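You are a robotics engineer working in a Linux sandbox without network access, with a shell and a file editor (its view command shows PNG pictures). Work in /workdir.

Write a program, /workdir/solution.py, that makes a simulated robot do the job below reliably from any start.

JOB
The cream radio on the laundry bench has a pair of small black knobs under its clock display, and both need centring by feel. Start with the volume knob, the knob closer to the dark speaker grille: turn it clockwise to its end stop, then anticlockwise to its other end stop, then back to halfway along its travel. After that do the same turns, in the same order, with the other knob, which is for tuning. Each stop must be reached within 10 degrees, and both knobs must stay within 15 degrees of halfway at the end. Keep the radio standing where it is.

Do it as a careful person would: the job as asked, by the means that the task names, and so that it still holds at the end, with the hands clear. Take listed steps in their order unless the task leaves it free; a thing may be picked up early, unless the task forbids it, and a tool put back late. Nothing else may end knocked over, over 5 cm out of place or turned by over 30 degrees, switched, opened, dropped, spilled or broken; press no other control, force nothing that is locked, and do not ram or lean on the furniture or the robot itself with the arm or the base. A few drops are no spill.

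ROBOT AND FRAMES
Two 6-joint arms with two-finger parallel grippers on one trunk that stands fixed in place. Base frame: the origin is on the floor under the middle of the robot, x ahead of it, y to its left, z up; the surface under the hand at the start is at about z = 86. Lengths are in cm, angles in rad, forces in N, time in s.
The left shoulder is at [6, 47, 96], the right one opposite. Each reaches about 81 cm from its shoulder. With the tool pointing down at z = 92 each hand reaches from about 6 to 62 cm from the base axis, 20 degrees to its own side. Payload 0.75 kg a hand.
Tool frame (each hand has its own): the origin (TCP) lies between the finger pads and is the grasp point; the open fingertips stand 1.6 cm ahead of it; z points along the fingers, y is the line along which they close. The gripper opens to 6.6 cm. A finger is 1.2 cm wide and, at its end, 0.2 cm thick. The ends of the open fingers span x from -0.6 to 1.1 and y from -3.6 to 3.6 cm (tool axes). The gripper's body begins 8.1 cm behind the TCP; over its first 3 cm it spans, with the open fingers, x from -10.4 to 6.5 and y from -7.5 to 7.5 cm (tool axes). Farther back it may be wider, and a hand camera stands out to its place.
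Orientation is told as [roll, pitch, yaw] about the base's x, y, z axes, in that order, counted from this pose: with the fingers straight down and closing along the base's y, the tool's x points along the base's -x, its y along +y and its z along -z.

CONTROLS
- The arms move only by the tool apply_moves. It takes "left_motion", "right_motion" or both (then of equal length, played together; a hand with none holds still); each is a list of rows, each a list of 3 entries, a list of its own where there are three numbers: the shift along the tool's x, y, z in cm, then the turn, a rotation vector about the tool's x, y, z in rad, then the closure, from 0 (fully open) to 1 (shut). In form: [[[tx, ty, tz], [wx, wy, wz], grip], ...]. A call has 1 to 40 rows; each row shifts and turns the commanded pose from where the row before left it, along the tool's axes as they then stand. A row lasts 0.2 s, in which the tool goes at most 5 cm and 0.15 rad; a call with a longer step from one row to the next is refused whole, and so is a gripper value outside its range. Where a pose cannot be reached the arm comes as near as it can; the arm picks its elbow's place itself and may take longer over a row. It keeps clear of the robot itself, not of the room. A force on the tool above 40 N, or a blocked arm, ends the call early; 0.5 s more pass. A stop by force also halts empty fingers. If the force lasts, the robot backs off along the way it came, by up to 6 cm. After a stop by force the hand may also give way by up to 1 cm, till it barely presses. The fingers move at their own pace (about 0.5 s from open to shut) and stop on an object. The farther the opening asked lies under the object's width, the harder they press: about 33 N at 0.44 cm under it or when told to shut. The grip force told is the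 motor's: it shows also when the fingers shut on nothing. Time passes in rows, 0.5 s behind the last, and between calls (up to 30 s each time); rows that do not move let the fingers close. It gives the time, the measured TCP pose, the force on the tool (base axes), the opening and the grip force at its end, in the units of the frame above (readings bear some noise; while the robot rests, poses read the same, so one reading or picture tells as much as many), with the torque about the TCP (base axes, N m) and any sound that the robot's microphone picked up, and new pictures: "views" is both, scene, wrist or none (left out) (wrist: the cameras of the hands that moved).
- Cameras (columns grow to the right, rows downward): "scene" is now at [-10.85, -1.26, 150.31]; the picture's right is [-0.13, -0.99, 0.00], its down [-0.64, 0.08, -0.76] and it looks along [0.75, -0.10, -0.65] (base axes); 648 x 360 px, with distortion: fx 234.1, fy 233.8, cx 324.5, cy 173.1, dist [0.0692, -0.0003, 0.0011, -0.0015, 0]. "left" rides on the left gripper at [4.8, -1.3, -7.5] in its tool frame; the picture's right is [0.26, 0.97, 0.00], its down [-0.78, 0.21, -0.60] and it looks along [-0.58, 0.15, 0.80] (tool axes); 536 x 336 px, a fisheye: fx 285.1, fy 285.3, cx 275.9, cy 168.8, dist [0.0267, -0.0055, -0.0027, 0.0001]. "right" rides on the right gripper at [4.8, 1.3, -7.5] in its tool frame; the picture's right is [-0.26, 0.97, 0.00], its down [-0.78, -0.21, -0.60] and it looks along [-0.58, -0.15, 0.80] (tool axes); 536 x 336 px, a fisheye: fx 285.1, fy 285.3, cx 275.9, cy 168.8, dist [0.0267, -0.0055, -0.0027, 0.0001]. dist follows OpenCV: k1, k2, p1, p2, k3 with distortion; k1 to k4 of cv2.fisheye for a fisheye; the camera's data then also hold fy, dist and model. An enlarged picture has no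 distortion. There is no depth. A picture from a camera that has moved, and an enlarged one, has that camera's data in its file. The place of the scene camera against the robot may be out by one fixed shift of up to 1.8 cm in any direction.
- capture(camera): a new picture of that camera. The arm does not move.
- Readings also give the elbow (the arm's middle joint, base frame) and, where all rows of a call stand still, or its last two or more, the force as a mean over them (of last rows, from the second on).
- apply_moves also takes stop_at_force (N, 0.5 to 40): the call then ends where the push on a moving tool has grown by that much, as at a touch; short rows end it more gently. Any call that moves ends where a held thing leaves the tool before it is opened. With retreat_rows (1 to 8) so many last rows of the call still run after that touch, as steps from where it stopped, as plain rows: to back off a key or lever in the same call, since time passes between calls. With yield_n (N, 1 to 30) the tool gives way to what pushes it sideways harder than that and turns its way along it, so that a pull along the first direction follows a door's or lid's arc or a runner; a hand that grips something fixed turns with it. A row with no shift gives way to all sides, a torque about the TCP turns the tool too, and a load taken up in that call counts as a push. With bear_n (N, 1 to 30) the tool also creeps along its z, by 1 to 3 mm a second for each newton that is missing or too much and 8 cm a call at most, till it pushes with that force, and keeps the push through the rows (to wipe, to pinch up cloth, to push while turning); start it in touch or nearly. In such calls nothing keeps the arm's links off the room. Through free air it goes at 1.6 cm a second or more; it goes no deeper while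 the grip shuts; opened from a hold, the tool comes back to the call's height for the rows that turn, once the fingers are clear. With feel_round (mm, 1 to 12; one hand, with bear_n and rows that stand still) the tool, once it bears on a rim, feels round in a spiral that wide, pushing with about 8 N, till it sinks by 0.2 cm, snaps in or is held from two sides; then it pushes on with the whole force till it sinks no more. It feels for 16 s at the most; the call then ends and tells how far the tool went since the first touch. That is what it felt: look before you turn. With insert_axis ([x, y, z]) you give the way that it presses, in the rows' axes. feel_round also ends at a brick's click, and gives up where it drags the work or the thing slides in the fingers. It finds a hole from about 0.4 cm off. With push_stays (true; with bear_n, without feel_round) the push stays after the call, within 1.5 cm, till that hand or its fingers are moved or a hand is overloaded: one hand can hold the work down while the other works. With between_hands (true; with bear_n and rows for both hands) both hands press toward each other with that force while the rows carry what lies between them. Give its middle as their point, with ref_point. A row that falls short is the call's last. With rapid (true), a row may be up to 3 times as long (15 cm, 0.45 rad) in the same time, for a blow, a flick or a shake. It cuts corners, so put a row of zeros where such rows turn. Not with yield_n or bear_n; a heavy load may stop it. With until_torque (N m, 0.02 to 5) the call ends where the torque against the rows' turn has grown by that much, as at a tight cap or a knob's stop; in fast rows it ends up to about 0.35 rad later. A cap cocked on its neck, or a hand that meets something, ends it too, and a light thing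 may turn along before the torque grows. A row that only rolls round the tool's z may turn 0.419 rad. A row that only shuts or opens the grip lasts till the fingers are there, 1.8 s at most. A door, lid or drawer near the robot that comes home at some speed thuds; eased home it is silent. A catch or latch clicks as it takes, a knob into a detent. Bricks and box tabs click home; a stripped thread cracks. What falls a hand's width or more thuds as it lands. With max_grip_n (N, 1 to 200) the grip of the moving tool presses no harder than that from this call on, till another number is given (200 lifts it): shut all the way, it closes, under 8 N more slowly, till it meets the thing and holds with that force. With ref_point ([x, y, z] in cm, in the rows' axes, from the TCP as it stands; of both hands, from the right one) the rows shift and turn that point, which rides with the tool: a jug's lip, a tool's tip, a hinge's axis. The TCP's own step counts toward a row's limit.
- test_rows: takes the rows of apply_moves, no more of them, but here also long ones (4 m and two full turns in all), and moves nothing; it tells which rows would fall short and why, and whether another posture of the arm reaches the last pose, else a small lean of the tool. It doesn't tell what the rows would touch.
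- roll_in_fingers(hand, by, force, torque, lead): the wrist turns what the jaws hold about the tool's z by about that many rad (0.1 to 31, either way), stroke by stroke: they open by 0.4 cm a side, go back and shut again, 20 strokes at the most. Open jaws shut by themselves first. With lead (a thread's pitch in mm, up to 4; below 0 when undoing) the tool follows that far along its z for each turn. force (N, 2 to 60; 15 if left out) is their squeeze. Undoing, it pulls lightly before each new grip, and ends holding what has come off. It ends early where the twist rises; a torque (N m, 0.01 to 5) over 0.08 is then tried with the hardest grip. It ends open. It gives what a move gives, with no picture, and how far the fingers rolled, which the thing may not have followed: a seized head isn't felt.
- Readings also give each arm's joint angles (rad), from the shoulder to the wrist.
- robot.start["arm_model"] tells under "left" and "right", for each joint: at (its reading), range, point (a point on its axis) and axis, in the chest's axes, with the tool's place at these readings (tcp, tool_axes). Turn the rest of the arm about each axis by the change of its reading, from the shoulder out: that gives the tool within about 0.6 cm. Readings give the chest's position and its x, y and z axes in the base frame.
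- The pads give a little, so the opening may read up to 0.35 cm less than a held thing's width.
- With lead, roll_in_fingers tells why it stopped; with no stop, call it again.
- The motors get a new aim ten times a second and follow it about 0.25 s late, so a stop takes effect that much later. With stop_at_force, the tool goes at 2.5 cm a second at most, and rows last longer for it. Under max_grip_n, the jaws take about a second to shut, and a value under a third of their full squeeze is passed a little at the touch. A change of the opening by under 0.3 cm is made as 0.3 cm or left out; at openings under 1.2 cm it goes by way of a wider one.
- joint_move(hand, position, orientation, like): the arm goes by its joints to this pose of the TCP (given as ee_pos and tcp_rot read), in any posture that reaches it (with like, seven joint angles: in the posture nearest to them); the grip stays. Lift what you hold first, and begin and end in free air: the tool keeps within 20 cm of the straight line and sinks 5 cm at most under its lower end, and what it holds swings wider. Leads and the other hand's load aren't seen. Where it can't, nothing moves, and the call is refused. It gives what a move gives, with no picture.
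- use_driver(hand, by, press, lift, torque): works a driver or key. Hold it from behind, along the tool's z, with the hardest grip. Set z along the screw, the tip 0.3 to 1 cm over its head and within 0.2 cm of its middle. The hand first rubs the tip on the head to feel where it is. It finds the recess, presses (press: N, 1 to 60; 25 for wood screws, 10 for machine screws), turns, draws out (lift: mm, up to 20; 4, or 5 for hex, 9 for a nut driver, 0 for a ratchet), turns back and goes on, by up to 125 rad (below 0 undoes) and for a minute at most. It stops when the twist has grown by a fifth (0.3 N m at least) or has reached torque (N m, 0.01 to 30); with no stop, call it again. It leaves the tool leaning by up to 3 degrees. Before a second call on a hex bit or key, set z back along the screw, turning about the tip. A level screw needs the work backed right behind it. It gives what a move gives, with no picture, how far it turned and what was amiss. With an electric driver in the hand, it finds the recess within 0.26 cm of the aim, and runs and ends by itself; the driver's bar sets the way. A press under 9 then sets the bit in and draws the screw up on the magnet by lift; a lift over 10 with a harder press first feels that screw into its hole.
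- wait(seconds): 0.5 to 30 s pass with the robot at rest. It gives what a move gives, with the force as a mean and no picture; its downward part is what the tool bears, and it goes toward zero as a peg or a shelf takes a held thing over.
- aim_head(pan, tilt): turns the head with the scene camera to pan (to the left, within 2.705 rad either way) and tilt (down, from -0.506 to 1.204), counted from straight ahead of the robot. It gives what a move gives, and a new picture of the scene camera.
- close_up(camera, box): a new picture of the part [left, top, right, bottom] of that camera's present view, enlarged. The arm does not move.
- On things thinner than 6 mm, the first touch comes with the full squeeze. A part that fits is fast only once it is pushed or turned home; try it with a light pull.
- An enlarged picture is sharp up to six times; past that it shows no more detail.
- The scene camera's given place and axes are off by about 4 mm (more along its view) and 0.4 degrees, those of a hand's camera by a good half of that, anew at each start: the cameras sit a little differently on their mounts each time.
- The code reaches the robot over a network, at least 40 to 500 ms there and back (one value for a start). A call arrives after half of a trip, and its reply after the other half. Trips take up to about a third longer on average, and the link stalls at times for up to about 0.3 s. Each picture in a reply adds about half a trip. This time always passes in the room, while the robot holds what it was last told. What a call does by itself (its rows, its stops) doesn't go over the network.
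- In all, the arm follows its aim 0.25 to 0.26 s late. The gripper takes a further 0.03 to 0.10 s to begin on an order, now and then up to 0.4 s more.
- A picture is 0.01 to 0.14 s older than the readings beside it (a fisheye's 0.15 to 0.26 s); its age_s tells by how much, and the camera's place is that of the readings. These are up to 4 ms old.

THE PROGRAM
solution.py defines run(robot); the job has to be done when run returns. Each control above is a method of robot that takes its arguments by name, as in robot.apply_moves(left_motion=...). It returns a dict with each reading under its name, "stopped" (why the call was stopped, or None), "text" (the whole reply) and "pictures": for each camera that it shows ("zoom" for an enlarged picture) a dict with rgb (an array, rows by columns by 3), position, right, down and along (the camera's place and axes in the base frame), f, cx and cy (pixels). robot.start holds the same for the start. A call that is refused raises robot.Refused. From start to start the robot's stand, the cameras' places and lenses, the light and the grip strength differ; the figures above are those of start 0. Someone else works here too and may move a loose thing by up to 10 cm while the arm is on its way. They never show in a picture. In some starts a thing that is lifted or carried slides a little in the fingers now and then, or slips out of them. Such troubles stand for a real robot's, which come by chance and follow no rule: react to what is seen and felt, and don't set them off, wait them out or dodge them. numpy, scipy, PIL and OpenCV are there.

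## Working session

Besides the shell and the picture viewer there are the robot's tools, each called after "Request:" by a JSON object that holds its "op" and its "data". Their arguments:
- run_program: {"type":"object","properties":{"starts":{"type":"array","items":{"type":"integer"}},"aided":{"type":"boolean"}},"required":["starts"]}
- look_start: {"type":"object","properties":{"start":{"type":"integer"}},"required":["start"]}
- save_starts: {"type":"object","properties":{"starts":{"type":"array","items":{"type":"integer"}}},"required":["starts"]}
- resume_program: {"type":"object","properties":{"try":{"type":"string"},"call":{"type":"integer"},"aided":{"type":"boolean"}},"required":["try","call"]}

Start 0 reads:
time_s: 0.0
left_ee_pos: [28.48, 5.42, 105.16]
left_tcp_rot: [0.012, 0.007, 0.0]
left_contact_force: [0.7, -0.6, 0.2]
left_torque: [0.0, -0.03, -0.03]
left_finger_gap: 6.6
left_grip_force: 0.0
left_joint angles: [1.075, 0.428, 0.0, 0.998, 0.0, 1.73, 1.073]
left_elbow: [14.5, 31.29, 120.8]
right_ee_pos: [28.86, -20.54, 113.06]
right_tcp_rot: [-0.007, 0.007, 0.0]
right_contact_force: [-0.6, 0.1, -0.1]
right_torque: [0.01, 0.0, 0.0]
right_finger_gap: 6.6
right_grip_force: 0.1
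right_joint angles: [0.857, 0.002, 0.0, 1.333, 0.002, 1.819, 0.857]
right_elbow: [9.9, -42.48, 126.0]
chest position: [-0.0, 0.01, 96.01]
chest axes: [[1.0, 0.0, 0.0], [0.0, 1.0, 0.0], [0.0, 0.0, 1.0]]
head pan, tilt: [-0.127, 0.707]
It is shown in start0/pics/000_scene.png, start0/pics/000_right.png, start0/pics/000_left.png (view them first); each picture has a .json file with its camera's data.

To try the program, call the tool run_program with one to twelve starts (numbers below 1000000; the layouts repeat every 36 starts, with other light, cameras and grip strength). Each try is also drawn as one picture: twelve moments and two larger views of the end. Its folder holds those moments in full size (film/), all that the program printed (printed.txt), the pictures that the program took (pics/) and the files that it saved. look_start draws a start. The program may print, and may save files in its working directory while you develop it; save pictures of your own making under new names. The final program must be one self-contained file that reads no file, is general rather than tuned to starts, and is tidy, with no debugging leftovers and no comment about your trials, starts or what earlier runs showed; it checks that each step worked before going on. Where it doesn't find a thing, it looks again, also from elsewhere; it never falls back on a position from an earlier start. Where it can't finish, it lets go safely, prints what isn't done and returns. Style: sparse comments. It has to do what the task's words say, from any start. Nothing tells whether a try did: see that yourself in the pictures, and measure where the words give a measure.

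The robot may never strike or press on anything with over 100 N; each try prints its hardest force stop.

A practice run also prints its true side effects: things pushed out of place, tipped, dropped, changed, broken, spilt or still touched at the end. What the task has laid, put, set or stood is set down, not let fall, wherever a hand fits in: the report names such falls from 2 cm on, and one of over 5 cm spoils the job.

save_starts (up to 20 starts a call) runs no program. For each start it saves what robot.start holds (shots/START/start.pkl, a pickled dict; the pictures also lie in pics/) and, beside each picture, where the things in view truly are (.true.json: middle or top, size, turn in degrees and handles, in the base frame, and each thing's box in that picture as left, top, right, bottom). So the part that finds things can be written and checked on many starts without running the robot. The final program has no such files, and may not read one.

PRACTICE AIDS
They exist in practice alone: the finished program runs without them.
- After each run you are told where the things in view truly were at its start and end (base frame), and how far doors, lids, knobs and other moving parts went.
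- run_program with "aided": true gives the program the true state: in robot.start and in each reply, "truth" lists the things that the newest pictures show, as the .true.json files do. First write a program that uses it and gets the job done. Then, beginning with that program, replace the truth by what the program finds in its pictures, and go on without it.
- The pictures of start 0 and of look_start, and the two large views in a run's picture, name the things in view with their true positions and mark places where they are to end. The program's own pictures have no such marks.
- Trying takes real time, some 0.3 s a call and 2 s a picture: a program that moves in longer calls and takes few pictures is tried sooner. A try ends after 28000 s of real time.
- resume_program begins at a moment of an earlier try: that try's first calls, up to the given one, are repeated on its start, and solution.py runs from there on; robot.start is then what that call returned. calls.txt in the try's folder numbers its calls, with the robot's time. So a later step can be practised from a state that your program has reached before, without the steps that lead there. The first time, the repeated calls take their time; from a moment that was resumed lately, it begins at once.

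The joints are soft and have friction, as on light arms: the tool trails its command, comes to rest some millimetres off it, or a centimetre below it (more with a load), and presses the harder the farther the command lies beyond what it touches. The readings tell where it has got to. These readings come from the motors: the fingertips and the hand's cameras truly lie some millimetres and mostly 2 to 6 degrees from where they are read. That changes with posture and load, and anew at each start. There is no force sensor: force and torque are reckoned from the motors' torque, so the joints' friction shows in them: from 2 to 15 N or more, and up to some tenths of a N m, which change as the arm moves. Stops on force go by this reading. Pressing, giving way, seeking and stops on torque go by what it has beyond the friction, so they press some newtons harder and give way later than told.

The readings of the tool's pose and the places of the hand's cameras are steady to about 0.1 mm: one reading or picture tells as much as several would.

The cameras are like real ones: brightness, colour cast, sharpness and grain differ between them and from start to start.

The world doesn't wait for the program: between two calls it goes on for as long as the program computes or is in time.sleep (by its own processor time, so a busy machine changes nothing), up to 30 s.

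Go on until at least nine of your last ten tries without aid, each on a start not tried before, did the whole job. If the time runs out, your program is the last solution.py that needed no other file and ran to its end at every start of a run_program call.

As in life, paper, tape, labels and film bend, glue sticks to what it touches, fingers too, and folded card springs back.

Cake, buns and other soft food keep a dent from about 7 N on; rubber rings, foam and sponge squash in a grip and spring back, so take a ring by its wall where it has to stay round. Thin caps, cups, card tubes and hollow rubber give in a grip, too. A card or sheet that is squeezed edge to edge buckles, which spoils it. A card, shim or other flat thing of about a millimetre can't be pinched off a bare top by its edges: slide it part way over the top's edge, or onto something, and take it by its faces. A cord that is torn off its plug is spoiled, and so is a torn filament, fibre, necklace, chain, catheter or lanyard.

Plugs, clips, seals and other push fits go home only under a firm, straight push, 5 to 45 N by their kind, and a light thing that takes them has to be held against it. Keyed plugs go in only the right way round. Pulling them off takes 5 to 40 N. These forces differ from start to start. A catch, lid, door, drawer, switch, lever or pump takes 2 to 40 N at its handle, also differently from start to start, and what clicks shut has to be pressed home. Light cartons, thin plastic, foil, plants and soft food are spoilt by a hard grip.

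```bash
cd /workdir; ls -laR . | head -50; cat start0/pics/*.json; nproc; free -g; python3 -V; python3 -c "import cv2, scipy, numpy; print(cv2.__version__, scipy.__version__, numpy.__version__)"
```

```text
.:
total 16
drwxr-xr-x  4 agent agent 4096 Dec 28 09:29 .
drwxr-xr-x 22 root  root  4096 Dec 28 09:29 ..
drwxr-xr-x  2 agent agent 4096 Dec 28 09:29 pics
drwxr-xr-x  3 agent agent 4096 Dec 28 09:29 start0

./pics:
total 8
drwxr-xr-x 2 agent agent 4096 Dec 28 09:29 .
drwxr-xr-x 4 agent agent 4096 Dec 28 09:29 ..

./start0:
total 12
drwxr-xr-x 3 agent agent 4096 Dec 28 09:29 .
drwxr-xr-x 4 agent agent 4096 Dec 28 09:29 ..
drwxr-xr-x 2 agent agent 4096 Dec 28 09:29 pics

./start0/pics:
total 816
drwxr-xr-x 2 agent agent   4096 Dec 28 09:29 .
drwxr-xr-x 3 agent agent   4096 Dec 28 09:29 ..
-rw-r--r-- 1 agent agent    271 Jan  1  1970 000_left.json
-rw-r--r-- 1 agent agent 222628 Jan  1  1970 000_left.png
-rw-r--r-- 1 agent agent    275 Jan  1  1970 000_right.json
-rw-r--r-- 1 agent agent 233788 Jan  1  1970 000_right.png
-rw-r--r-- 1 agent agent    277 Jan  1  1970 000_scene.json
-rw-r--r-- 1 agent agent 349911 Jan  1  1970 000_scene.png
{"position": [23.79, 4.08, 112.66], "right": [-0.2551, 0.9668, 0.0135], "down": [0.7798, 0.1975, 0.594], "along": [0.5717, 0.1622, -0.8044], "f": 285.1, "cx": 275.9, "cy": 168.8, "fy": 285.3, "dist": [0.0267, -0.0055, -0.0027, 0.0001], "model": "fisheye", "age_s": 0.177}{"position": [24.12, -19.3, 120.63], "right": [0.2559, 0.9667, -0.0077], "down": [0.7798, -0.2017, 0.5926], "along": [0.5713, -0.1577, -0.8054], "f": 285.1, "cx": 275.9, "cy": 168.8, "fy": 285.3, "dist": [0.0267, -0.0055, -0.0027, 0.0001], "model": "fisheye", "age_s": 0.228}{"position": [-10.85, -1.26, 150.31], "right": [-0.1267, -0.9919, 0.0], "down": [-0.6444, 0.0823, -0.7603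], "along": [0.7541, -0.0963, -0.6496], "f": 234.1, "cx": 324.5, "cy": 173.1, "fy": 233.8, "dist": [0.0692, -0.0003, 0.0011, -0.0015, 0], "model": "radial", "age_s": 0.043}2
               total        used        free      shared  buff/cache   available
Mem:               3           0           3           0           0           3
Swap:              0           0           0
Python 3.13.15
4.12.0 1.16.1 2.3.5
```

View /workdir/start0/pics/000_scene.png

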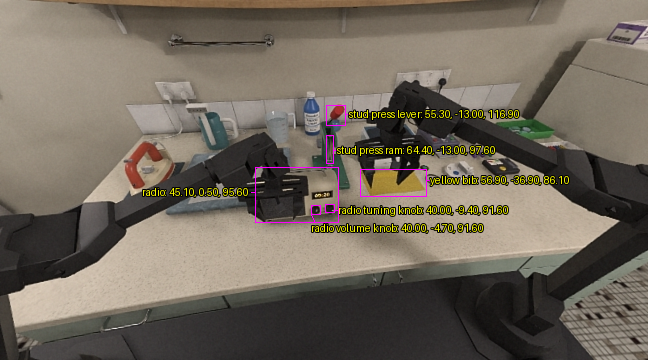

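View /workdir/start0/pics/000_right.png

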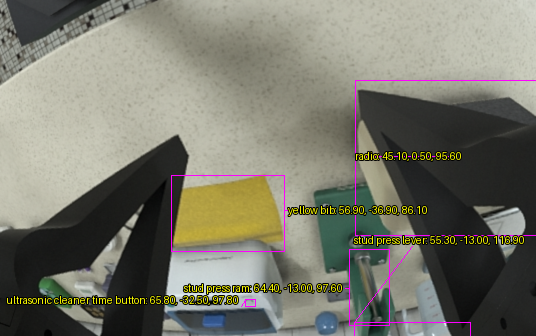

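View /workdir/start0/pics/000_left.png

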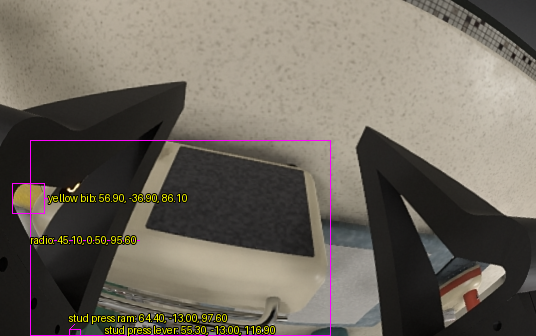

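Request:
{"op": "save_starts", "data": {"starts": [0,1,2,3,4,5,6,7,8,9,10,11,12,13,14,15,16,17,18,19]}}

```text
shots/0: start.pkl, pics/000_scene.true.json, pics/000_right.true.json, pics/000_left.true.json
shots/1: start.pkl, pics/000_scene.true.json, pics/000_right.true.json, pics/000_left.true.json
shots/2: start.pkl, pics/000_scene.true.json, pics/000_right.true.json, pics/000_left.true.json
shots/3: start.pkl, pics/000_scene.true.json, pics/000_right.true.json, pics/000_left.true.json
shots/4: start.pkl, pics/000_scene.true.json, pics/000_right.true.json, pics/000_left.true.json
shots/5: start.pkl, pics/000_scene.true.json, pics/000_right.true.json, pics/000_left.true.json
shots/6: start.pkl, pics/000_scene.true.json, pics/000_right.true.json, pics/000_left.true.json
shots/7: start.pkl, pics/000_scene.true.json, pics/000_right.true.json, pics/000_left.true.json
shots/8: start.pkl, pics/000_scene.true.json, pics/000_right.true.json, pics/000_left.true.json
shots/9: start.pkl, pics/000_scene.true.json, pics/000_right.true.json, pics/000_left.true.json
shots/10: start.pkl, pics/000_scene.true.json, pics/000_right.true.json, pics/000_left.true.json
shots/11: start.pkl, pics/000_scene.true.json, pics/000_right.true.json, pics/000_left.true.json
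shots/12: start.pkl, pics/000_scene.true.json, pics/000_right.true.json, pics/000_left.true.json
shots/13: start.pkl, pics/000_scene.true.json, pics/000_right.true.json, pics/000_left.true.json
shots/14: start.pkl, pics/000_scene.true.json, pics/000_right.true.json, pics/000_left.true.json
shots/15: start.pkl, pics/000_scene.true.json, pics/000_right.true.json, pics/000_left.true.json
shots/16: start.pkl, pics/000_scene.true.json, pics/000_right.true.json, pics/000_left.true.json
shots/17: start.pkl, pics/000_scene.true.json, pics/000_right.true.json, pics/000_left.true.json
shots/18: start.pkl, pics/000_scene.true.json, pics/000_right.true.json, pics/000_left.true.json
shots/19: start.pkl, pics/000_scene.true.json, pics/000_right.true.json, pics/000_left.true.json
```

Request:
{"op": "save_starts", "data": {"starts": [20,21,22,23,24,25,26,27,28,29,30,31,32,33,34,35]}}

```text
shots/20: start.pkl, pics/000_scene.true.json, pics/000_right.true.json, pics/000_left.true.json
shots/21: start.pkl, pics/000_scene.true.json, pics/000_right.true.json, pics/000_left.true.json
shots/22: start.pkl, pics/000_scene.true.json, pics/000_right.true.json, pics/000_left.true.json
shots/23: start.pkl, pics/000_scene.true.json, pics/000_right.true.json, pics/000_left.true.json
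shots/24: start.pkl, pics/000_scene.true.json, pics/000_right.true.json, pics/000_left.true.json
shots/25: start.pkl, pics/000_scene.true.json, pics/000_right.true.json, pics/000_left.true.json
shots/26: start.pkl, pics/000_scene.true.json, pics/000_right.true.json, pics/000_left.true.json
shots/27: start.pkl, pics/000_scene.true.json, pics/000_right.true.json, pics/000_left.true.json
shots/28: start.pkl, pics/000_scene.true.json, pics/000_right.true.json, pics/000_left.true.json
shots/29: start.pkl, pics/000_scene.true.json, pics/000_right.true.json, pics/000_left.true.json
shots/30: start.pkl, pics/000_scene.true.json, pics/000_right.true.json, pics/000_left.true.json
shots/31: start.pkl, pics/000_scene.true.json, pics/000_right.true.json, pics/000_left.true.json
shots/32: start.pkl, pics/000_scene.true.json, pics/000_right.true.json, pics/000_left.true.json
shots/33: start.pkl, pics/000_scene.true.json, pics/000_right.true.json, pics/000_left.true.json
shots/34: start.pkl, pics/000_scene.true.json, pics/000_right.true.json, pics/000_left.true.json
shots/35: start.pkl, pics/000_scene.true.json, pics/000_right.true.json, pics/000_left.true.json
```

```bash
cd /workdir; ls -R shots/0; cat shots/0/pics/000_scene.true.json; python3 -c "
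import pickle
d=pickle.load(open('shots/0/start.pkl','rb'))
for k,v in d.items():
    if k=='pictures':
        for c,p in v.items(): print(c,{a:(b if a!='rgb' else b.shape) for a,b in p.items()})
    else: print(k,':',v)
"
```

```text
shots/0:
pics
start.pkl

shots/0/pics:
000_left.json
000_left.png
000_left.true.json
000_right.json
000_right.png
000_right.true.json
000_scene.json
000_scene.png
000_scene.true.json
{"time_s": 0.0, "things": [{"name": "radio volume knob", "centre": [40.0, -4.7, 91.6], "handles": [[39.8, -4.7, 91.6]], "moves": "turns", "axis": [1.0, 0.01, 0.0], "pivot": [40.8, -4.7, 91.6], "now": 20.0, "shut_open": [0.0, 270.0], "box": [311, 205, 320, 214]}, {"name": "radio tuning knob", "centre": [40.0, -9.4, 91.6], "handles": [[39.9, -9.4, 91.6]], "moves": "turns", "axis": [1.0, 0.01, 0.0], "pivot": [40.9, -9.4, 91.6], "now": 90.0, "shut_open": [0.0, 270.0], "box": [325, 204, 334, 212]}, {"name": "radio", "centre": [45.1, 0.5, 95.6], "size": [26.0, 8.6, 19.2], "yaw": -90.0, "tilt": 0, "foot_top_z": [86.0, 105.2], "handles": [[45.1, 0.5, 104.4]], "box": [255, 167, 338, 222]}, {"name": "stud press lever", "centre": [55.3, -13.0, 116.9], "handles": [[52.2, -13.0, 119.2]], "moves": "turns", "axis": [0.0, -1.0, 0.0], "pivot": [70.4, -13.0, 106.0], "now": -0.0, "shut_open": [0.0, 32.0], "box": [326, 105, 345, 125]}, {"name": "stud press ram", "centre": [64.4, -13.0, 97.6], "moves": "slides", "axis": [0.0, 0.0, -1.0], "now": -0.0, "shut_open": [0.0, 3.1], "box": [326, 135, 333, 163]}, {"name": "ultrasonic cleaner time button", "centre": [65.8, -32.5, 97.8], "handles": [[65.8, -32.5, 97.9]], "moves": "slides", "axis": [-0.01, 0.0, -1.0], "now": -0.0, "shut_open": [0.0, 0.2]}, {"name": "yellow bib", "centre": [56.9, -36.9, 86.1], "corners": [[64.6, -26.3, 86.1],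 [48.9, -26.2, 86.1], [49.1, -48.0, 86.1], [64.2, -48.0, 86.1]], "top_z": 87.1, "own_corners": [[49.1, -48.0, 86.1], [64.2, -48.0, 86.1], [64.6, -26.3, 86.1], [48.9, -26.2, 86.1]], "lies_open": 1.0, "box": [360, 169, 426, 196]}]}stopped : None
text : time_s: 0.0
left_ee_pos: [28.48, 5.42, 105.16]
left_tcp_rot: [0.012, 0.007, 0.0]
left_contact_force: [0.7, -0.6, 0.2]
left_torque: [0.0, -0.03, -0.03]
left_finger_gap: 6.6
left_grip_force: 0.0
left_joint angles: [1.075, 0.428, 0.0, 0.998, 0.0, 1.73, 1.073]
left_elbow: [14.5, 31.29, 120.8]
right_ee_pos: [28.86, -20.54, 113.06]
right_tcp_rot: [-0.007, 0.007, 0.0]
right_contact_force: [-0.6, 0.1, -0.1]
right_torque: [0.01, 0.0, 0.0]
right_finger_gap: 6.6
right_grip_force: 0.1
right_joint angles: [0.857, 0.002, 0.0, 1.333, 0.002, 1.819, 0.857]
right_elbow: [9.9, -42.48, 126.0]
chest position: [-0.0, 0.01, 96.01]
chest axes: [[1.0, 0.0, 0.0], [0.0, 1.0, 0.0], [0.0, 0.0, 1.0]]
head pan, tilt: [-0.127, 0.707]
time_s : 0.0
left_ee_pos : [28.48, 5.42, 105.16]
left_tcp_rot : [0.012, 0.007, 0.0]
left_contact_force : [0.7, -0.6, 0.2]
left_torque : [0.0, -0.03, -0.03]
left_finger_gap : 6.6
left_grip_force : 0.0
left_joint angles : [1.075, 0.428, 0.0, 0.998, 0.0, 1.73, 1.073]
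left_elbow : [14.5, 31.29, 120.8]
right_ee_pos : [28.86, -20.54, 113.06]
right_tcp_rot : [-0.007, 0.007, 0.0]
right_contact_force : [-0.6, 0.1, -0.1]
right_torque : [0.01, 0.0, 0.0]
right_finger_gap : 6.6
right_grip_force : 0.1
right_joint angles : [0.857, 0.002, 0.0, 1.333, 0.002, 1.819, 0.857]
right_elbow : [9.9, -42.48, 126.0]
chest position : [-0.0, 0.01, 96.01]
chest axes : [[1.0, 0.0, 0.0], [0.0, 1.0, 0.0], [0.0, 0.0, 1.0]]
head pan, tilt : [-0.127, 0.707]
scene {'position': array([-10.85,  -1.26, 150.31]), 'right': array([-0.1267, -0.9919,  0.    ]), 'down': array([-0.6444,  0.0823, -0.7603]), 'along': array([ 0.7541, -0.0963, -0.6496]), 'f': 234.1, 'cx': 324.5, 'cy': 173.1, 'fy': 233.8, 'dist': array([ 0.0692, -0.0003,  0.0011, -0.0015,  0.    ]), 'model': 'radial', 'age_s': 0.043, 'rgb': (360, 648, 3)}
right {'position': array([ 24.12, -19.3 , 120.63]), 'right': array([ 0.2559,  0.9667, -0.0077]), 'down': array([ 0.7798, -0.2017,  0.5926]), 'along': array([ 0.5713, -0.1577, -0.8054]), 'f': 285.1, 'cx': 275.9, 'cy': 168.8, 'fy': 285.3, 'dist': array([ 0.0267, -0.0055, -0.0027,  0.0001]), 'model': 'fisheye', 'age_s': 0.228, 'rgb': (336, 536, 3)}
left {'position': array([ 23.79,   4.08, 112.66]), 'right': array([-0.2551,  0.9668,  0.0135]), 'down': array([0.7798, 0.1975, 0.594 ]), 'along': array([ 0.5717,  0.1622, -0.8044]), 'f': 285.1, 'cx': 275.9, 'cy': 168.8, 'fy': 285.3, 'dist': array([ 0.0267, -0.0055, -0.0027,  0.0001]), 'model': 'fisheye', 'age_s': 0.177, 'rgb': (336, 536, 3)}
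arm_model : {'left': {'at': [1.07512, 0.42778, 0.0, 0.99833, 0.0007, 1.72962, 1.0739], 'range': [[-3.05433, 3.05433], [-1.81514, 1.22173], [0.0, 0.0], [0.03491, 3.10669], [-3.05433, 3.05433], [-1.8326, 2.19911], [-3.05433, 3.05433]], 'point': [[6.0, 47.0, -4.8], [6.0, 47.0, 0.0], [6.0, 47.0, 0.0], [14.5, 31.29, 24.83], [23.91, 13.88, 27.71], [28.62, 5.17, 29.16], [28.54, 5.3, 18.68]], 'axis': [[0.0, 0.0, -1.0], [0.8796, 0.4757, 0.0], [0.0, 0.0, 0.0], [0.8796, 0.4757, 0.0], [-0.4707, 0.8704, -0.1443], [0.8797, 0.4756, -0.0006], [0.0072, -0.012, 0.9999]], 'slides': [False, False, False, False, False, False, False], 'tcp': [28.48, 5.41, 9.18], 'tool_axes': [[-1.0, 0.0005, 0.0064], [0.0006, 0.9999, 0.012], [-0.0064, 0.012, -0.9999]]}, 'right': {'at': [0.85765, 0.00105, 0.0, 1.33256, 0.00122, 1.81793, 0.85696], 'range': [[-3.05433, 3.05433], [-1.81514, 1.22173], [0.0, 0.0], [0.03491, 3.10669], [-3.05433, 3.05433], [-1.8326, 2.19911], [-3.05433, 3.05433]], 'point': [[6.0, -47.0, -4.81], [6.0, -47.0, 0.0], [6.0, -47.0, 0.0], [9.92, -42.47, 29.99], [22.63, -27.77, 34.69], [28.99, -20.42, 37.04], [28.92, -20.49, 26.57]], 'axis': [[0.0, 0.0, 1.0], [-0.7563, 0.6542, 0.0], [0.0, 0.0, 0.0], [-0.7563, 0.6542, 0.0], [0.6359, 0.7351, 0.2349], [-0.7565, 0.654, 0.0012], [-0.0074, -0.0067, -1.0]], 'slides': [False, False, False, False, False, False, False], 'tcp': [28.85, -20.55, 17.07], 'tool_axes': [[-1.0, -0.0001, 0.0066], [-0.0002, 1.0, -0.0067], [-0.0066, -0.0067, -1.0]]}}
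```

```bash
cd /workdir; cat > survey.py <<'E'
import pickle, json, numpy as np, cv2
ims=[]
for s in range(36):
    d=pickle.load(open(f'shots/{s}/start.pkl','rb'))
    t={}
    for c in ('scene','left','right'):
        for x in json.load(open(f'shots/{s}/pics/000_{c}.true.json'))['things']: t.setdefault(x['name'],x)
    r=t.get('radio',{}); v=t.get('radio volume knob',{}); u=t.get('radio tuning knob',{})
    print(s,'radio',r.get('centre'),r.get('size'),r.get('yaw'),r.get('foot_top_z'),'| vol',v.get('centre'),v.get('axis'),v.get('now'),v.get('shut_open'),'| tun',u.get('centre'),u.get('now'),u.get('shut_open'))
    print('     L',d['left_ee_pos'],'R',d['right_ee_pos'],'head',d['head pan, tilt'],d['pictures']['scene']['position'],d['pictures']['scene']['f'],d['pictures']['scene']['rgb'].shape,d['pictures']['left']['f'],d['chest position'])
    ims.append(d['pictures']['scene']['rgb'])
for k in range(3):
    rows=[np.hstack([cv2.putText(ims[k*12+i*3+j].copy(),str(k*12+i*3+j),(5,25),0,0.9,(255,255,0),2) for j in range(3)]) for i in range(4)]
    cv2.imwrite(f'pics/survey{k}.png',np.vstack(rows)[:,:,::-1])
E
python3 survey.py
```

```text
0 radio [45.1, 0.5, 95.6] [26.0, 8.6, 19.2] -90.0 [86.0, 105.2] | vol [40.0, -4.7, 91.6] [1.0, 0.01, 0.0] 20.0 [0.0, 270.0] | tun [40.0, -9.4, 91.6] 90.0 [0.0, 270.0]
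     L [28.48, 5.42, 105.16] R [28.86, -20.54, 113.06] head [-0.127, 0.707] [-10.85  -1.26 150.31] 234.1 (360, 648, 3) 285.1 [-0.0, 0.01, 96.01]
1 radio [45.1, 10.5, 95.6] [26.0, 8.6, 19.2] -90.0 [86.0, 105.2] | vol [40.0, 5.3, 91.6] [1.0, 0.01, 0.0] 20.0 [0.0, 270.0] | tun [40.0, 0.6, 91.6] 90.0 [0.0, 270.0]
     L [30.34, 18.38, 112.18] R [33.64, -10.99, 104.67] head [-0.07, 0.929] [-12.17  -0.6  148.26] 255.5 (360, 648, 3) 285.1 [-0.01, 0.01, 96.0]
2 radio [45.1, 5.5, 95.6] [26.0, 8.6, 19.2] -90.0 [86.0, 105.2] | vol [40.0, 0.3, 91.6] [1.0, 0.01, 0.0] 20.0 [0.0, 270.0] | tun [40.0, -4.4, 91.6] 90.0 [0.0, 270.0]
     L [33.2, 12.28, 102.08] R [30.62, -17.94, 112.1] head [0.093, 0.71] [-10.83   0.92 150.27] 279.5 (360, 648, 3) 285.1 [-0.0, -0.02, 96.0]
3 radio [45.1, 0.5, 95.6] [26.0, 8.6, 19.2] -90.0 [86.0, 105.2] | vol [40.0, -4.7, 91.6] [1.0, 0.01, 0.0] 20.0 [0.0, 270.0] | tun [40.0, -9.4, 91.6] 90.0 [0.0, 270.0]
     L [34.81, 6.7, 102.03] R [34.41, -23.8, 108.05] head [-0.253, 0.74] [-11.25  -2.44 149.99] 252.0 (360, 648, 3) 285.1 [-0.01, -0.01, 95.99]
4 radio [45.1, 10.5, 95.6] [26.0, 8.6, 19.2] -90.0 [86.0, 105.2] | vol [40.0, 5.3, 91.6] [1.0, 0.01, 0.0] 20.0 [0.0, 270.0] | tun [40.0, 0.6, 91.6] 90.0 [0.0, 270.0]
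     L [32.73, 13.49, 104.53] R [34.43, -8.21, 102.11] head [0.41, 0.873] [-12.51   3.55 148.73] 215.4 (360, 648, 3) 285.1 [-0.0, 0.01, 96.01]
5 radio [45.1, 5.5, 95.6] [26.0, 8.6, 19.2] -90.0 [86.0, 105.2] | vol [40.0, 0.3, 91.6] [1.0, 0.01, 0.0] 20.0 [0.0, 270.0] | tun [40.0, -4.4, 91.6] 90.0 [0.0, 270.0]
     L [34.21, 9.19, 102.14] R [32.7, -13.62, 102.13] head [-0.408, 0.808] [-12.11  -3.71 149.33] 304.6 (360, 648, 3) 285.1 [-0.01, 0.01, 95.99]
6 radio [45.1, 0.5, 95.6] [26.0, 8.6, 19.2] -90.0 [86.0, 105.2] | vol [40.0, -4.7, 91.6] [1.0, 0.01, 0.0] 20.0 [0.0, 270.0] | tun [40.0, -9.4, 91.6] 90.0 [0.0, 270.0]
     L [34.86, 6.15, 102.02] R [29.17, -20.1, 111.39] head [-0.353, 0.92] [-12.62  -2.97 148.33] 249.3 (360, 648, 3) 285.1 [0.0, 0.0, 96.02]
7 radio [45.1, 10.5, 95.6] [26.0, 8.6, 19.2] -90.0 [86.0, 105.2] | vol [40.0, 5.3, 91.6] [1.0, 0.01, 0.0] 20.0 [0.0, 270.0] | tun [40.0, 0.6, 91.6] 90.0 [0.0, 270.0]
     L [37.41, 18.73, 102.2] R [33.9, -10.26, 102.07] head [0.384, 0.745] [-11.68   3.64 149.93] 299.6 (360, 648, 3) 285.1 [0.01, -0.0, 96.01]
8 radio [45.1, 5.5, 95.6] [26.0, 8.6, 19.2] -90.0 [86.0, 105.2] | vol [40.0, 0.3, 91.6] [1.0, 0.01, 0.0] 20.0 [0.0, 270.0] | tun [40.0, -4.4, 91.6] 90.0 [0.0, 270.0]
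     L [33.8, 10.58, 102.02] R [35.68, -21.81, 102.24] head [-0.112, 0.649] [-10.56  -1.15 150.88] 296.3 (360, 648, 3) 285.1 [0.0, 0.01, 96.0]
9 radio [45.1, 0.5, 95.6] [26.0, 8.6, 19.2] -90.0 [86.0, 105.2] | vol [40.0, -4.7, 91.6] [1.0, 0.01, 0.0] 20.0 [0.0, 270.0] | tun [40.0, -9.4, 91.6] 90.0 [0.0, 270.0]
     L [33.83, 10.43, 102.1] R [31.11, -16.92, 108.71] head [-0.3, 1.044] [-13.39  -2.27 147.31] 286.0 (360, 648, 3) 285.1 [-0.02, -0.02, 95.99]
10 radio [45.1, 10.5, 95.6] [26.0, 8.6, 19.2] -90.0 [86.0, 105.2] | vol [40.0, 5.3, 91.6] [1.0, 0.01, 0.0] 20.0 [0.0, 270.0] | tun [40.0, 0.6, 91.6] 90.0 [0.0, 270.0]
     L [36.11, 21.09, 102.18] R [32.46, -14.16, 102.16] head [-0.325, 0.712] [-11.31  -3.15 150.25] 239.6 (360, 648, 3) 285.1 [0.01, 0.01, 96.01]
11 radio [45.1, 5.5, 95.6] [26.0, 8.6, 19.2] -90.0 [86.0, 105.2] | vol [40.0, 0.3, 91.6] [1.0, 0.01, 0.0] 20.0 [0.0, 270.0] | tun [40.0, -4.4, 91.6] 90.0 [0.0, 270.0]
     L [32.0, 15.26, 105.8] R [26.26, -12.31, 108.64] head [0.377, 1.061] [-13.72   2.76 147.18] 266.7 (360, 648, 3) 285.1 [-0.0, -0.0, 96.01]
12 radio [45.1, 10.5, 95.6] [26.0, 8.6, 19.2] -90.0 [86.0, 105.2] | vol [40.0, 5.3, 91.6] [1.0, 0.01, 0.0] 20.0 [0.0, 270.0] | tun [40.0, 0.6, 91.6] 90.0 [0.0, 270.0]
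     L [26.64, 11.52, 109.5] R [33.59, -11.14, 102.07] head [-0.309, 0.768] [-11.55  -2.91 149.72] 238.5 (360, 648, 3) 285.1 [0.0, -0.01, 95.98]
13 radio [45.1, 5.5, 95.6] [26.0, 8.6, 19.2] -90.0 [86.0, 105.2] | vol [40.0, 0.3, 91.6] [1.0, 0.01, 0.0] 20.0 [0.0, 270.0] | tun [40.0, -4.4, 91.6] 90.0 [0.0, 270.0]
     L [27.51, 9.04, 105.25] R [33.14, -12.51, 105.31] head [-0.03, 0.653] [-10.51  -0.3  150.85] 231.5 (360, 648, 3) 285.1 [0.02, -0.0, 96.01]
14 radio [45.1, 10.5, 95.6] [26.0, 8.6, 19.2] -90.0 [86.0, 105.2] | vol [40.0, 5.3, 91.6] [1.0, 0.01, 0.0] 20.0 [0.0, 270.0] | tun [40.0, 0.6, 91.6] 90.0 [0.0, 270.0]
     L [30.39, 18.29, 108.68] R [27.89, -8.04, 109.55] head [-0.26, 1.012] [-13.05  -2.03 147.57] 238.1 (360, 648, 3) 285.1 [-0.02, -0.01, 96.0]
15 radio [45.1, 5.5, 95.6] [26.0, 8.6, 19.2] -90.0 [86.0, 105.2] | vol [40.0, 0.3, 91.6] [1.0, 0.01, 0.0] 20.0 [0.0, 270.0] | tun [40.0, -4.4, 91.6] 90.0 [0.0, 270.0]
     L [27.16, 10.24, 108.6] R [32.12, -14.93, 102.21] head [-0.106, 0.925] [-12.18  -0.91 148.29] 284.6 (360, 648, 3) 285.1 [-0.0, 0.0, 96.02]
16 radio [45.1, 10.5, 95.6] [26.0, 8.6, 19.2] -90.0 [86.0, 105.2] | vol [40.0, 5.3, 91.6] [1.0, 0.01, 0.0] 20.0 [0.0, 270.0] | tun [40.0, 0.6, 91.6] 90.0 [0.0, 270.0]
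     L [32.46, 14.2, 105.11] R [27.14, -10.21, 108.49] head [0.304, 0.796] [-11.7    2.82 149.44] 221.7 (360, 648, 3) 285.1 [0.01, 0.01, 95.99]
17 radio [45.1, 5.5, 95.6] [26.0, 8.6, 19.2] -90.0 [86.0, 105.2] | vol [40.0, 0.3, 91.6] [1.0, 0.01, 0.0] 20.0 [0.0, 270.0] | tun [40.0, -4.4, 91.6] 90.0 [0.0, 270.0]
     L [26.79, 11.0, 108.3] R [33.0, -12.86, 102.11] head [0.375, 0.628] [-11.11   3.78 151.1 ] 241.6 (360, 648, 3) 285.1 [-0.0, 0.01, 95.99]
18 radio [45.1, 10.5, 95.6] [26.0, 8.6, 19.2] -90.0 [86.0, 105.2] | vol [40.0, 5.3, 91.6] [1.0, 0.01, 0.0] 20.0 [0.0, 270.0] | tun [40.0, 0.6, 91.6] 90.0 [0.0, 270.0]
     L [31.17, 16.87, 111.57] R [33.71, -10.7, 102.13] head [-0.272, 0.911] [-12.34  -2.33 148.41] 301.0 (360, 648, 3) 285.1 [-0.01, 0.01, 95.98]
19 radio [45.1, 5.5, 95.6] [26.0, 8.6, 19.2] -90.0 [86.0, 105.2] | vol [40.0, 0.3, 91.6] [1.0, 0.01, 0.0] 20.0 [0.0, 270.0] | tun [40.0, -4.4, 91.6] 90.0 [0.0, 270.0]
     L [34.07, 9.72, 102.11] R [31.43, -16.33, 106.21] head [-0.269, 0.812] [-11.7   -2.47 149.29] 266.7 (360, 648, 3) 285.1 [0.0, -0.01, 96.01]
20 radio [45.1, 10.5, 95.6] [26.0, 8.6, 19.2] -90.0 [86.0, 105.2] | vol [40.0, 5.3, 91.6] [1.0, 0.01, 0.0] 20.0 [0.0, 270.0] | tun [40.0, 0.6, 91.6] 90.0 [0.0, 270.0]
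     L [37.37, 18.85, 102.17] R [27.92, -7.9, 107.83] head [0.311, 0.824] [-11.88   2.82 149.19] 233.7 (360, 648, 3) 285.1 [-0.01, -0.0, 96.0]
21 radio [45.1, 5.5, 95.6] [26.0, 8.6, 19.2] -90.0 [86.0, 105.2] | vol [40.0, 0.3, 91.6] [1.0, 0.01, 0.0] 20.0 [0.0, 270.0] | tun [40.0, -4.4, 91.6] 90.0 [0.0, 270.0]
     L [26.24, 12.52, 108.8] R [32.14, -14.84, 102.18] head [-0.246, 0.656] [-10.83  -2.48 150.82] 214.6 (360, 648, 3) 285.1 [-0.01, -0.01, 96.01]
22 radio [45.1, 10.5, 95.6] [26.0, 8.6, 19.2] -90.0 [86.0, 105.2] | vol [40.0, 5.3, 91.6] [1.0, 0.01, 0.0] 20.0 [0.0, 270.0] | tun [40.0, 0.6, 91.6] 90.0 [0.0, 270.0]
     L [30.42, 18.24, 107.89] R [33.65, -10.89, 102.12] head [0.201, 0.67] [-10.79   2.01 150.67] 228.0 (360, 648, 3) 285.1 [0.01, 0.01, 96.0]
23 radio [45.1, 5.5, 95.6] [26.0, 8.6, 19.2] -90.0 [86.0, 105.2] | vol [40.0, 0.3, 91.6] [1.0, 0.01, 0.0] 20.0 [0.0, 270.0] | tun [40.0, -4.4, 91.6] 90.0 [0.0, 270.0]
     L [33.46, 11.58, 102.13] R [33.05, -12.68, 102.12] head [0.117, 0.972] [-12.53   0.96 147.88] 299.0 (360, 648, 3) 285.1 [-0.01, 0.01, 96.0]
24 radio [45.1, 10.5, 95.6] [26.0, 8.6, 19.2] -90.0 [86.0, 105.2] | vol [40.0, 5.3, 91.6] [1.0, 0.01, 0.0] 20.0 [0.0, 270.0] | tun [40.0, 0.6, 91.6] 90.0 [0.0, 270.0]
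     L [30.43, 18.17, 112.85] R [33.13, -12.35, 102.17] head [-0.178, 0.827] [-11.61  -1.64 149.16] 240.6 (360, 648, 3) 285.1 [-0.01, 0.01, 96.01]
25 radio [45.1, 5.5, 95.6] [26.0, 8.6, 19.2] -90.0 [86.0, 105.2] | vol [40.0, 0.3, 91.6] [1.0, 0.01, 0.0] 20.0 [0.0, 270.0] | tun [40.0, -4.4, 91.6] 90.0 [0.0, 270.0]
     L [27.58, 8.98, 108.34] R [36.67, -20.16, 102.18] head [-0.068, 0.757] [-11.07  -0.66 149.8 ] 230.7 (360, 648, 3) 285.1 [0.01, -0.01, 96.02]
26 radio [45.1, 5.5, 95.6] [26.0, 8.6, 19.2] -90.0 [86.0, 105.2] | vol [40.0, 0.3, 91.6] [1.0, 0.01, 0.0] 20.0 [0.0, 270.0] | tun [40.0, -4.4, 91.6] 90.0 [0.0, 270.0]
     L [26.15, 12.61, 107.57] R [26.12, -12.54, 110.0] head [0.391, 1.126] [-14.26   2.65 146.72] 227.4 (360, 648, 3) 285.1 [-0.01, -0.01, 96.02]
27 radio [45.1, 5.5, 95.6] [26.0, 8.6, 19.2] -90.0 [86.0, 105.2] | vol [40.0, 0.3, 91.6] [1.0, 0.01, 0.0] 20.0 [0.0, 270.0] | tun [40.0, -4.4, 91.6] 90.0 [0.0, 270.0]
     L [32.04, 15.11, 102.19] R [36.07, -21.2, 102.24] head [0.239, 0.88] [-12.07   2.1  148.67] 223.7 (360, 648, 3) 285.1 [-0.0, 0.02, 96.01]
28 radio [45.1, 5.5, 95.6] [26.0, 8.6, 19.2] -90.0 [86.0, 105.2] | vol [40.0, 0.3, 91.6] [1.0, 0.01, 0.0] 20.0 [0.0, 270.0] | tun [40.0, -4.4, 91.6] 90.0 [0.0, 270.0]
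     L [33.25, 12.21, 102.12] R [30.6, -17.89, 112.44] head [0.265, 0.651] [-10.85   2.68 150.87] 284.6 (360, 648, 3) 285.1 [0.0, 0.0, 96.01]
29 radio [45.1, 5.5, 95.6] [26.0, 8.6, 19.2] -90.0 [86.0, 105.2] | vol [40.0, 0.3, 91.6] [1.0, 0.01, 0.0] 20.0 [0.0, 270.0] | tun [40.0, -4.4, 91.6] 90.0 [0.0, 270.0]
     L [27.85, 8.13, 105.97] R [36.03, -21.25, 102.25] head [0.026, 0.932] [-12.18   0.23 148.22] 297.3 (360, 648, 3) 285.1 [0.0, -0.0, 96.0]
30 radio [45.1, 5.5, 95.6] [26.0, 8.6, 19.2] -90.0 [86.0, 105.2] | vol [40.0, 0.3, 91.6] [1.0, 0.01, 0.0] 20.0 [0.0, 270.0] | tun [40.0, -4.4, 91.6] 90.0 [0.0, 270.0]
     L [26.61, 11.61, 108.29] R [30.82, -17.48, 109.58] head [-0.41, 0.773] [-11.93  -3.81 149.66] 258.3 (360, 648, 3) 285.1 [0.0, -0.01, 96.0]
31 radio [45.1, 5.5, 95.6] [26.0, 8.6, 19.2] -90.0 [86.0, 105.2] | vol [40.0, 0.3, 91.6] [1.0, 0.01, 0.0] 20.0 [0.0, 270.0] | tun [40.0, -4.4, 91.6] 90.0 [0.0, 270.0]
     L [32.28, 14.5, 102.18] R [33.15, -12.43, 105.17] head [-0.253, 0.744] [-11.28  -2.43 149.94] 260.0 (360, 648, 3) 285.1 [0.0, 0.0, 95.98]
32 radio [45.1, 5.5, 95.6] [26.0, 8.6, 19.2] -90.0 [86.0, 105.2] | vol [40.0, 0.3, 91.6] [1.0, 0.01, 0.0] 20.0 [0.0, 270.0] | tun [40.0, -4.4, 91.6] 90.0 [0.0, 270.0]
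     L [27.89, 8.15, 109.34] R [32.27, -14.6, 102.18] head [0.047, 0.719] [-10.84   0.47 150.19] 219.0 (360, 648, 3) 285.1 [-0.0, -0.01, 96.01]
33 radio [45.1, 5.5, 95.6] [26.0, 8.6, 19.2] -90.0 [86.0, 105.2] | vol [40.0, 0.3, 91.6] [1.0, 0.01, 0.0] 20.0 [0.0, 270.0] | tun [40.0, -4.4, 91.6] 90.0 [0.0, 270.0]
     L [33.04, 12.85, 102.2] R [32.14, -14.91, 102.22] head [-0.274, 0.955] [-12.66  -2.26 148.03] 251.6 (360, 648, 3) 285.1 [0.02, -0.0, 96.0]
34 radio [45.1, 5.5, 95.6] [26.0, 8.6, 19.2] -90.0 [86.0, 105.2] | vol [40.0, 0.3, 91.6] [1.0, 0.01, 0.0] 20.0 [0.0, 270.0] | tun [40.0, -4.4, 91.6] 90.0 [0.0, 270.0]
     L [26.92, 10.99, 108.4] R [32.91, -13.0, 102.13] head [0.356, 0.956] [-12.87   2.91 148.02] 247.8 (360, 648, 3) 285.1 [0.02, -0.0, 96.0]
35 radio [45.1, 5.5, 95.6] [26.0, 8.6, 19.2] -90.0 [86.0, 105.2] | vol [40.0, 0.3, 91.6] [1.0, 0.01, 0.0] 20.0 [0.0, 270.0] | tun [40.0, -4.4, 91.6] 90.0 [0.0, 270.0]
     L [34.31, 8.99, 102.08] R [26.17, -12.57, 107.84] head [0.07, 0.913] [-12.06   0.61 148.38] 254.3 (360, 648, 3) 285.1 [0.0, -0.0, 96.01]
```

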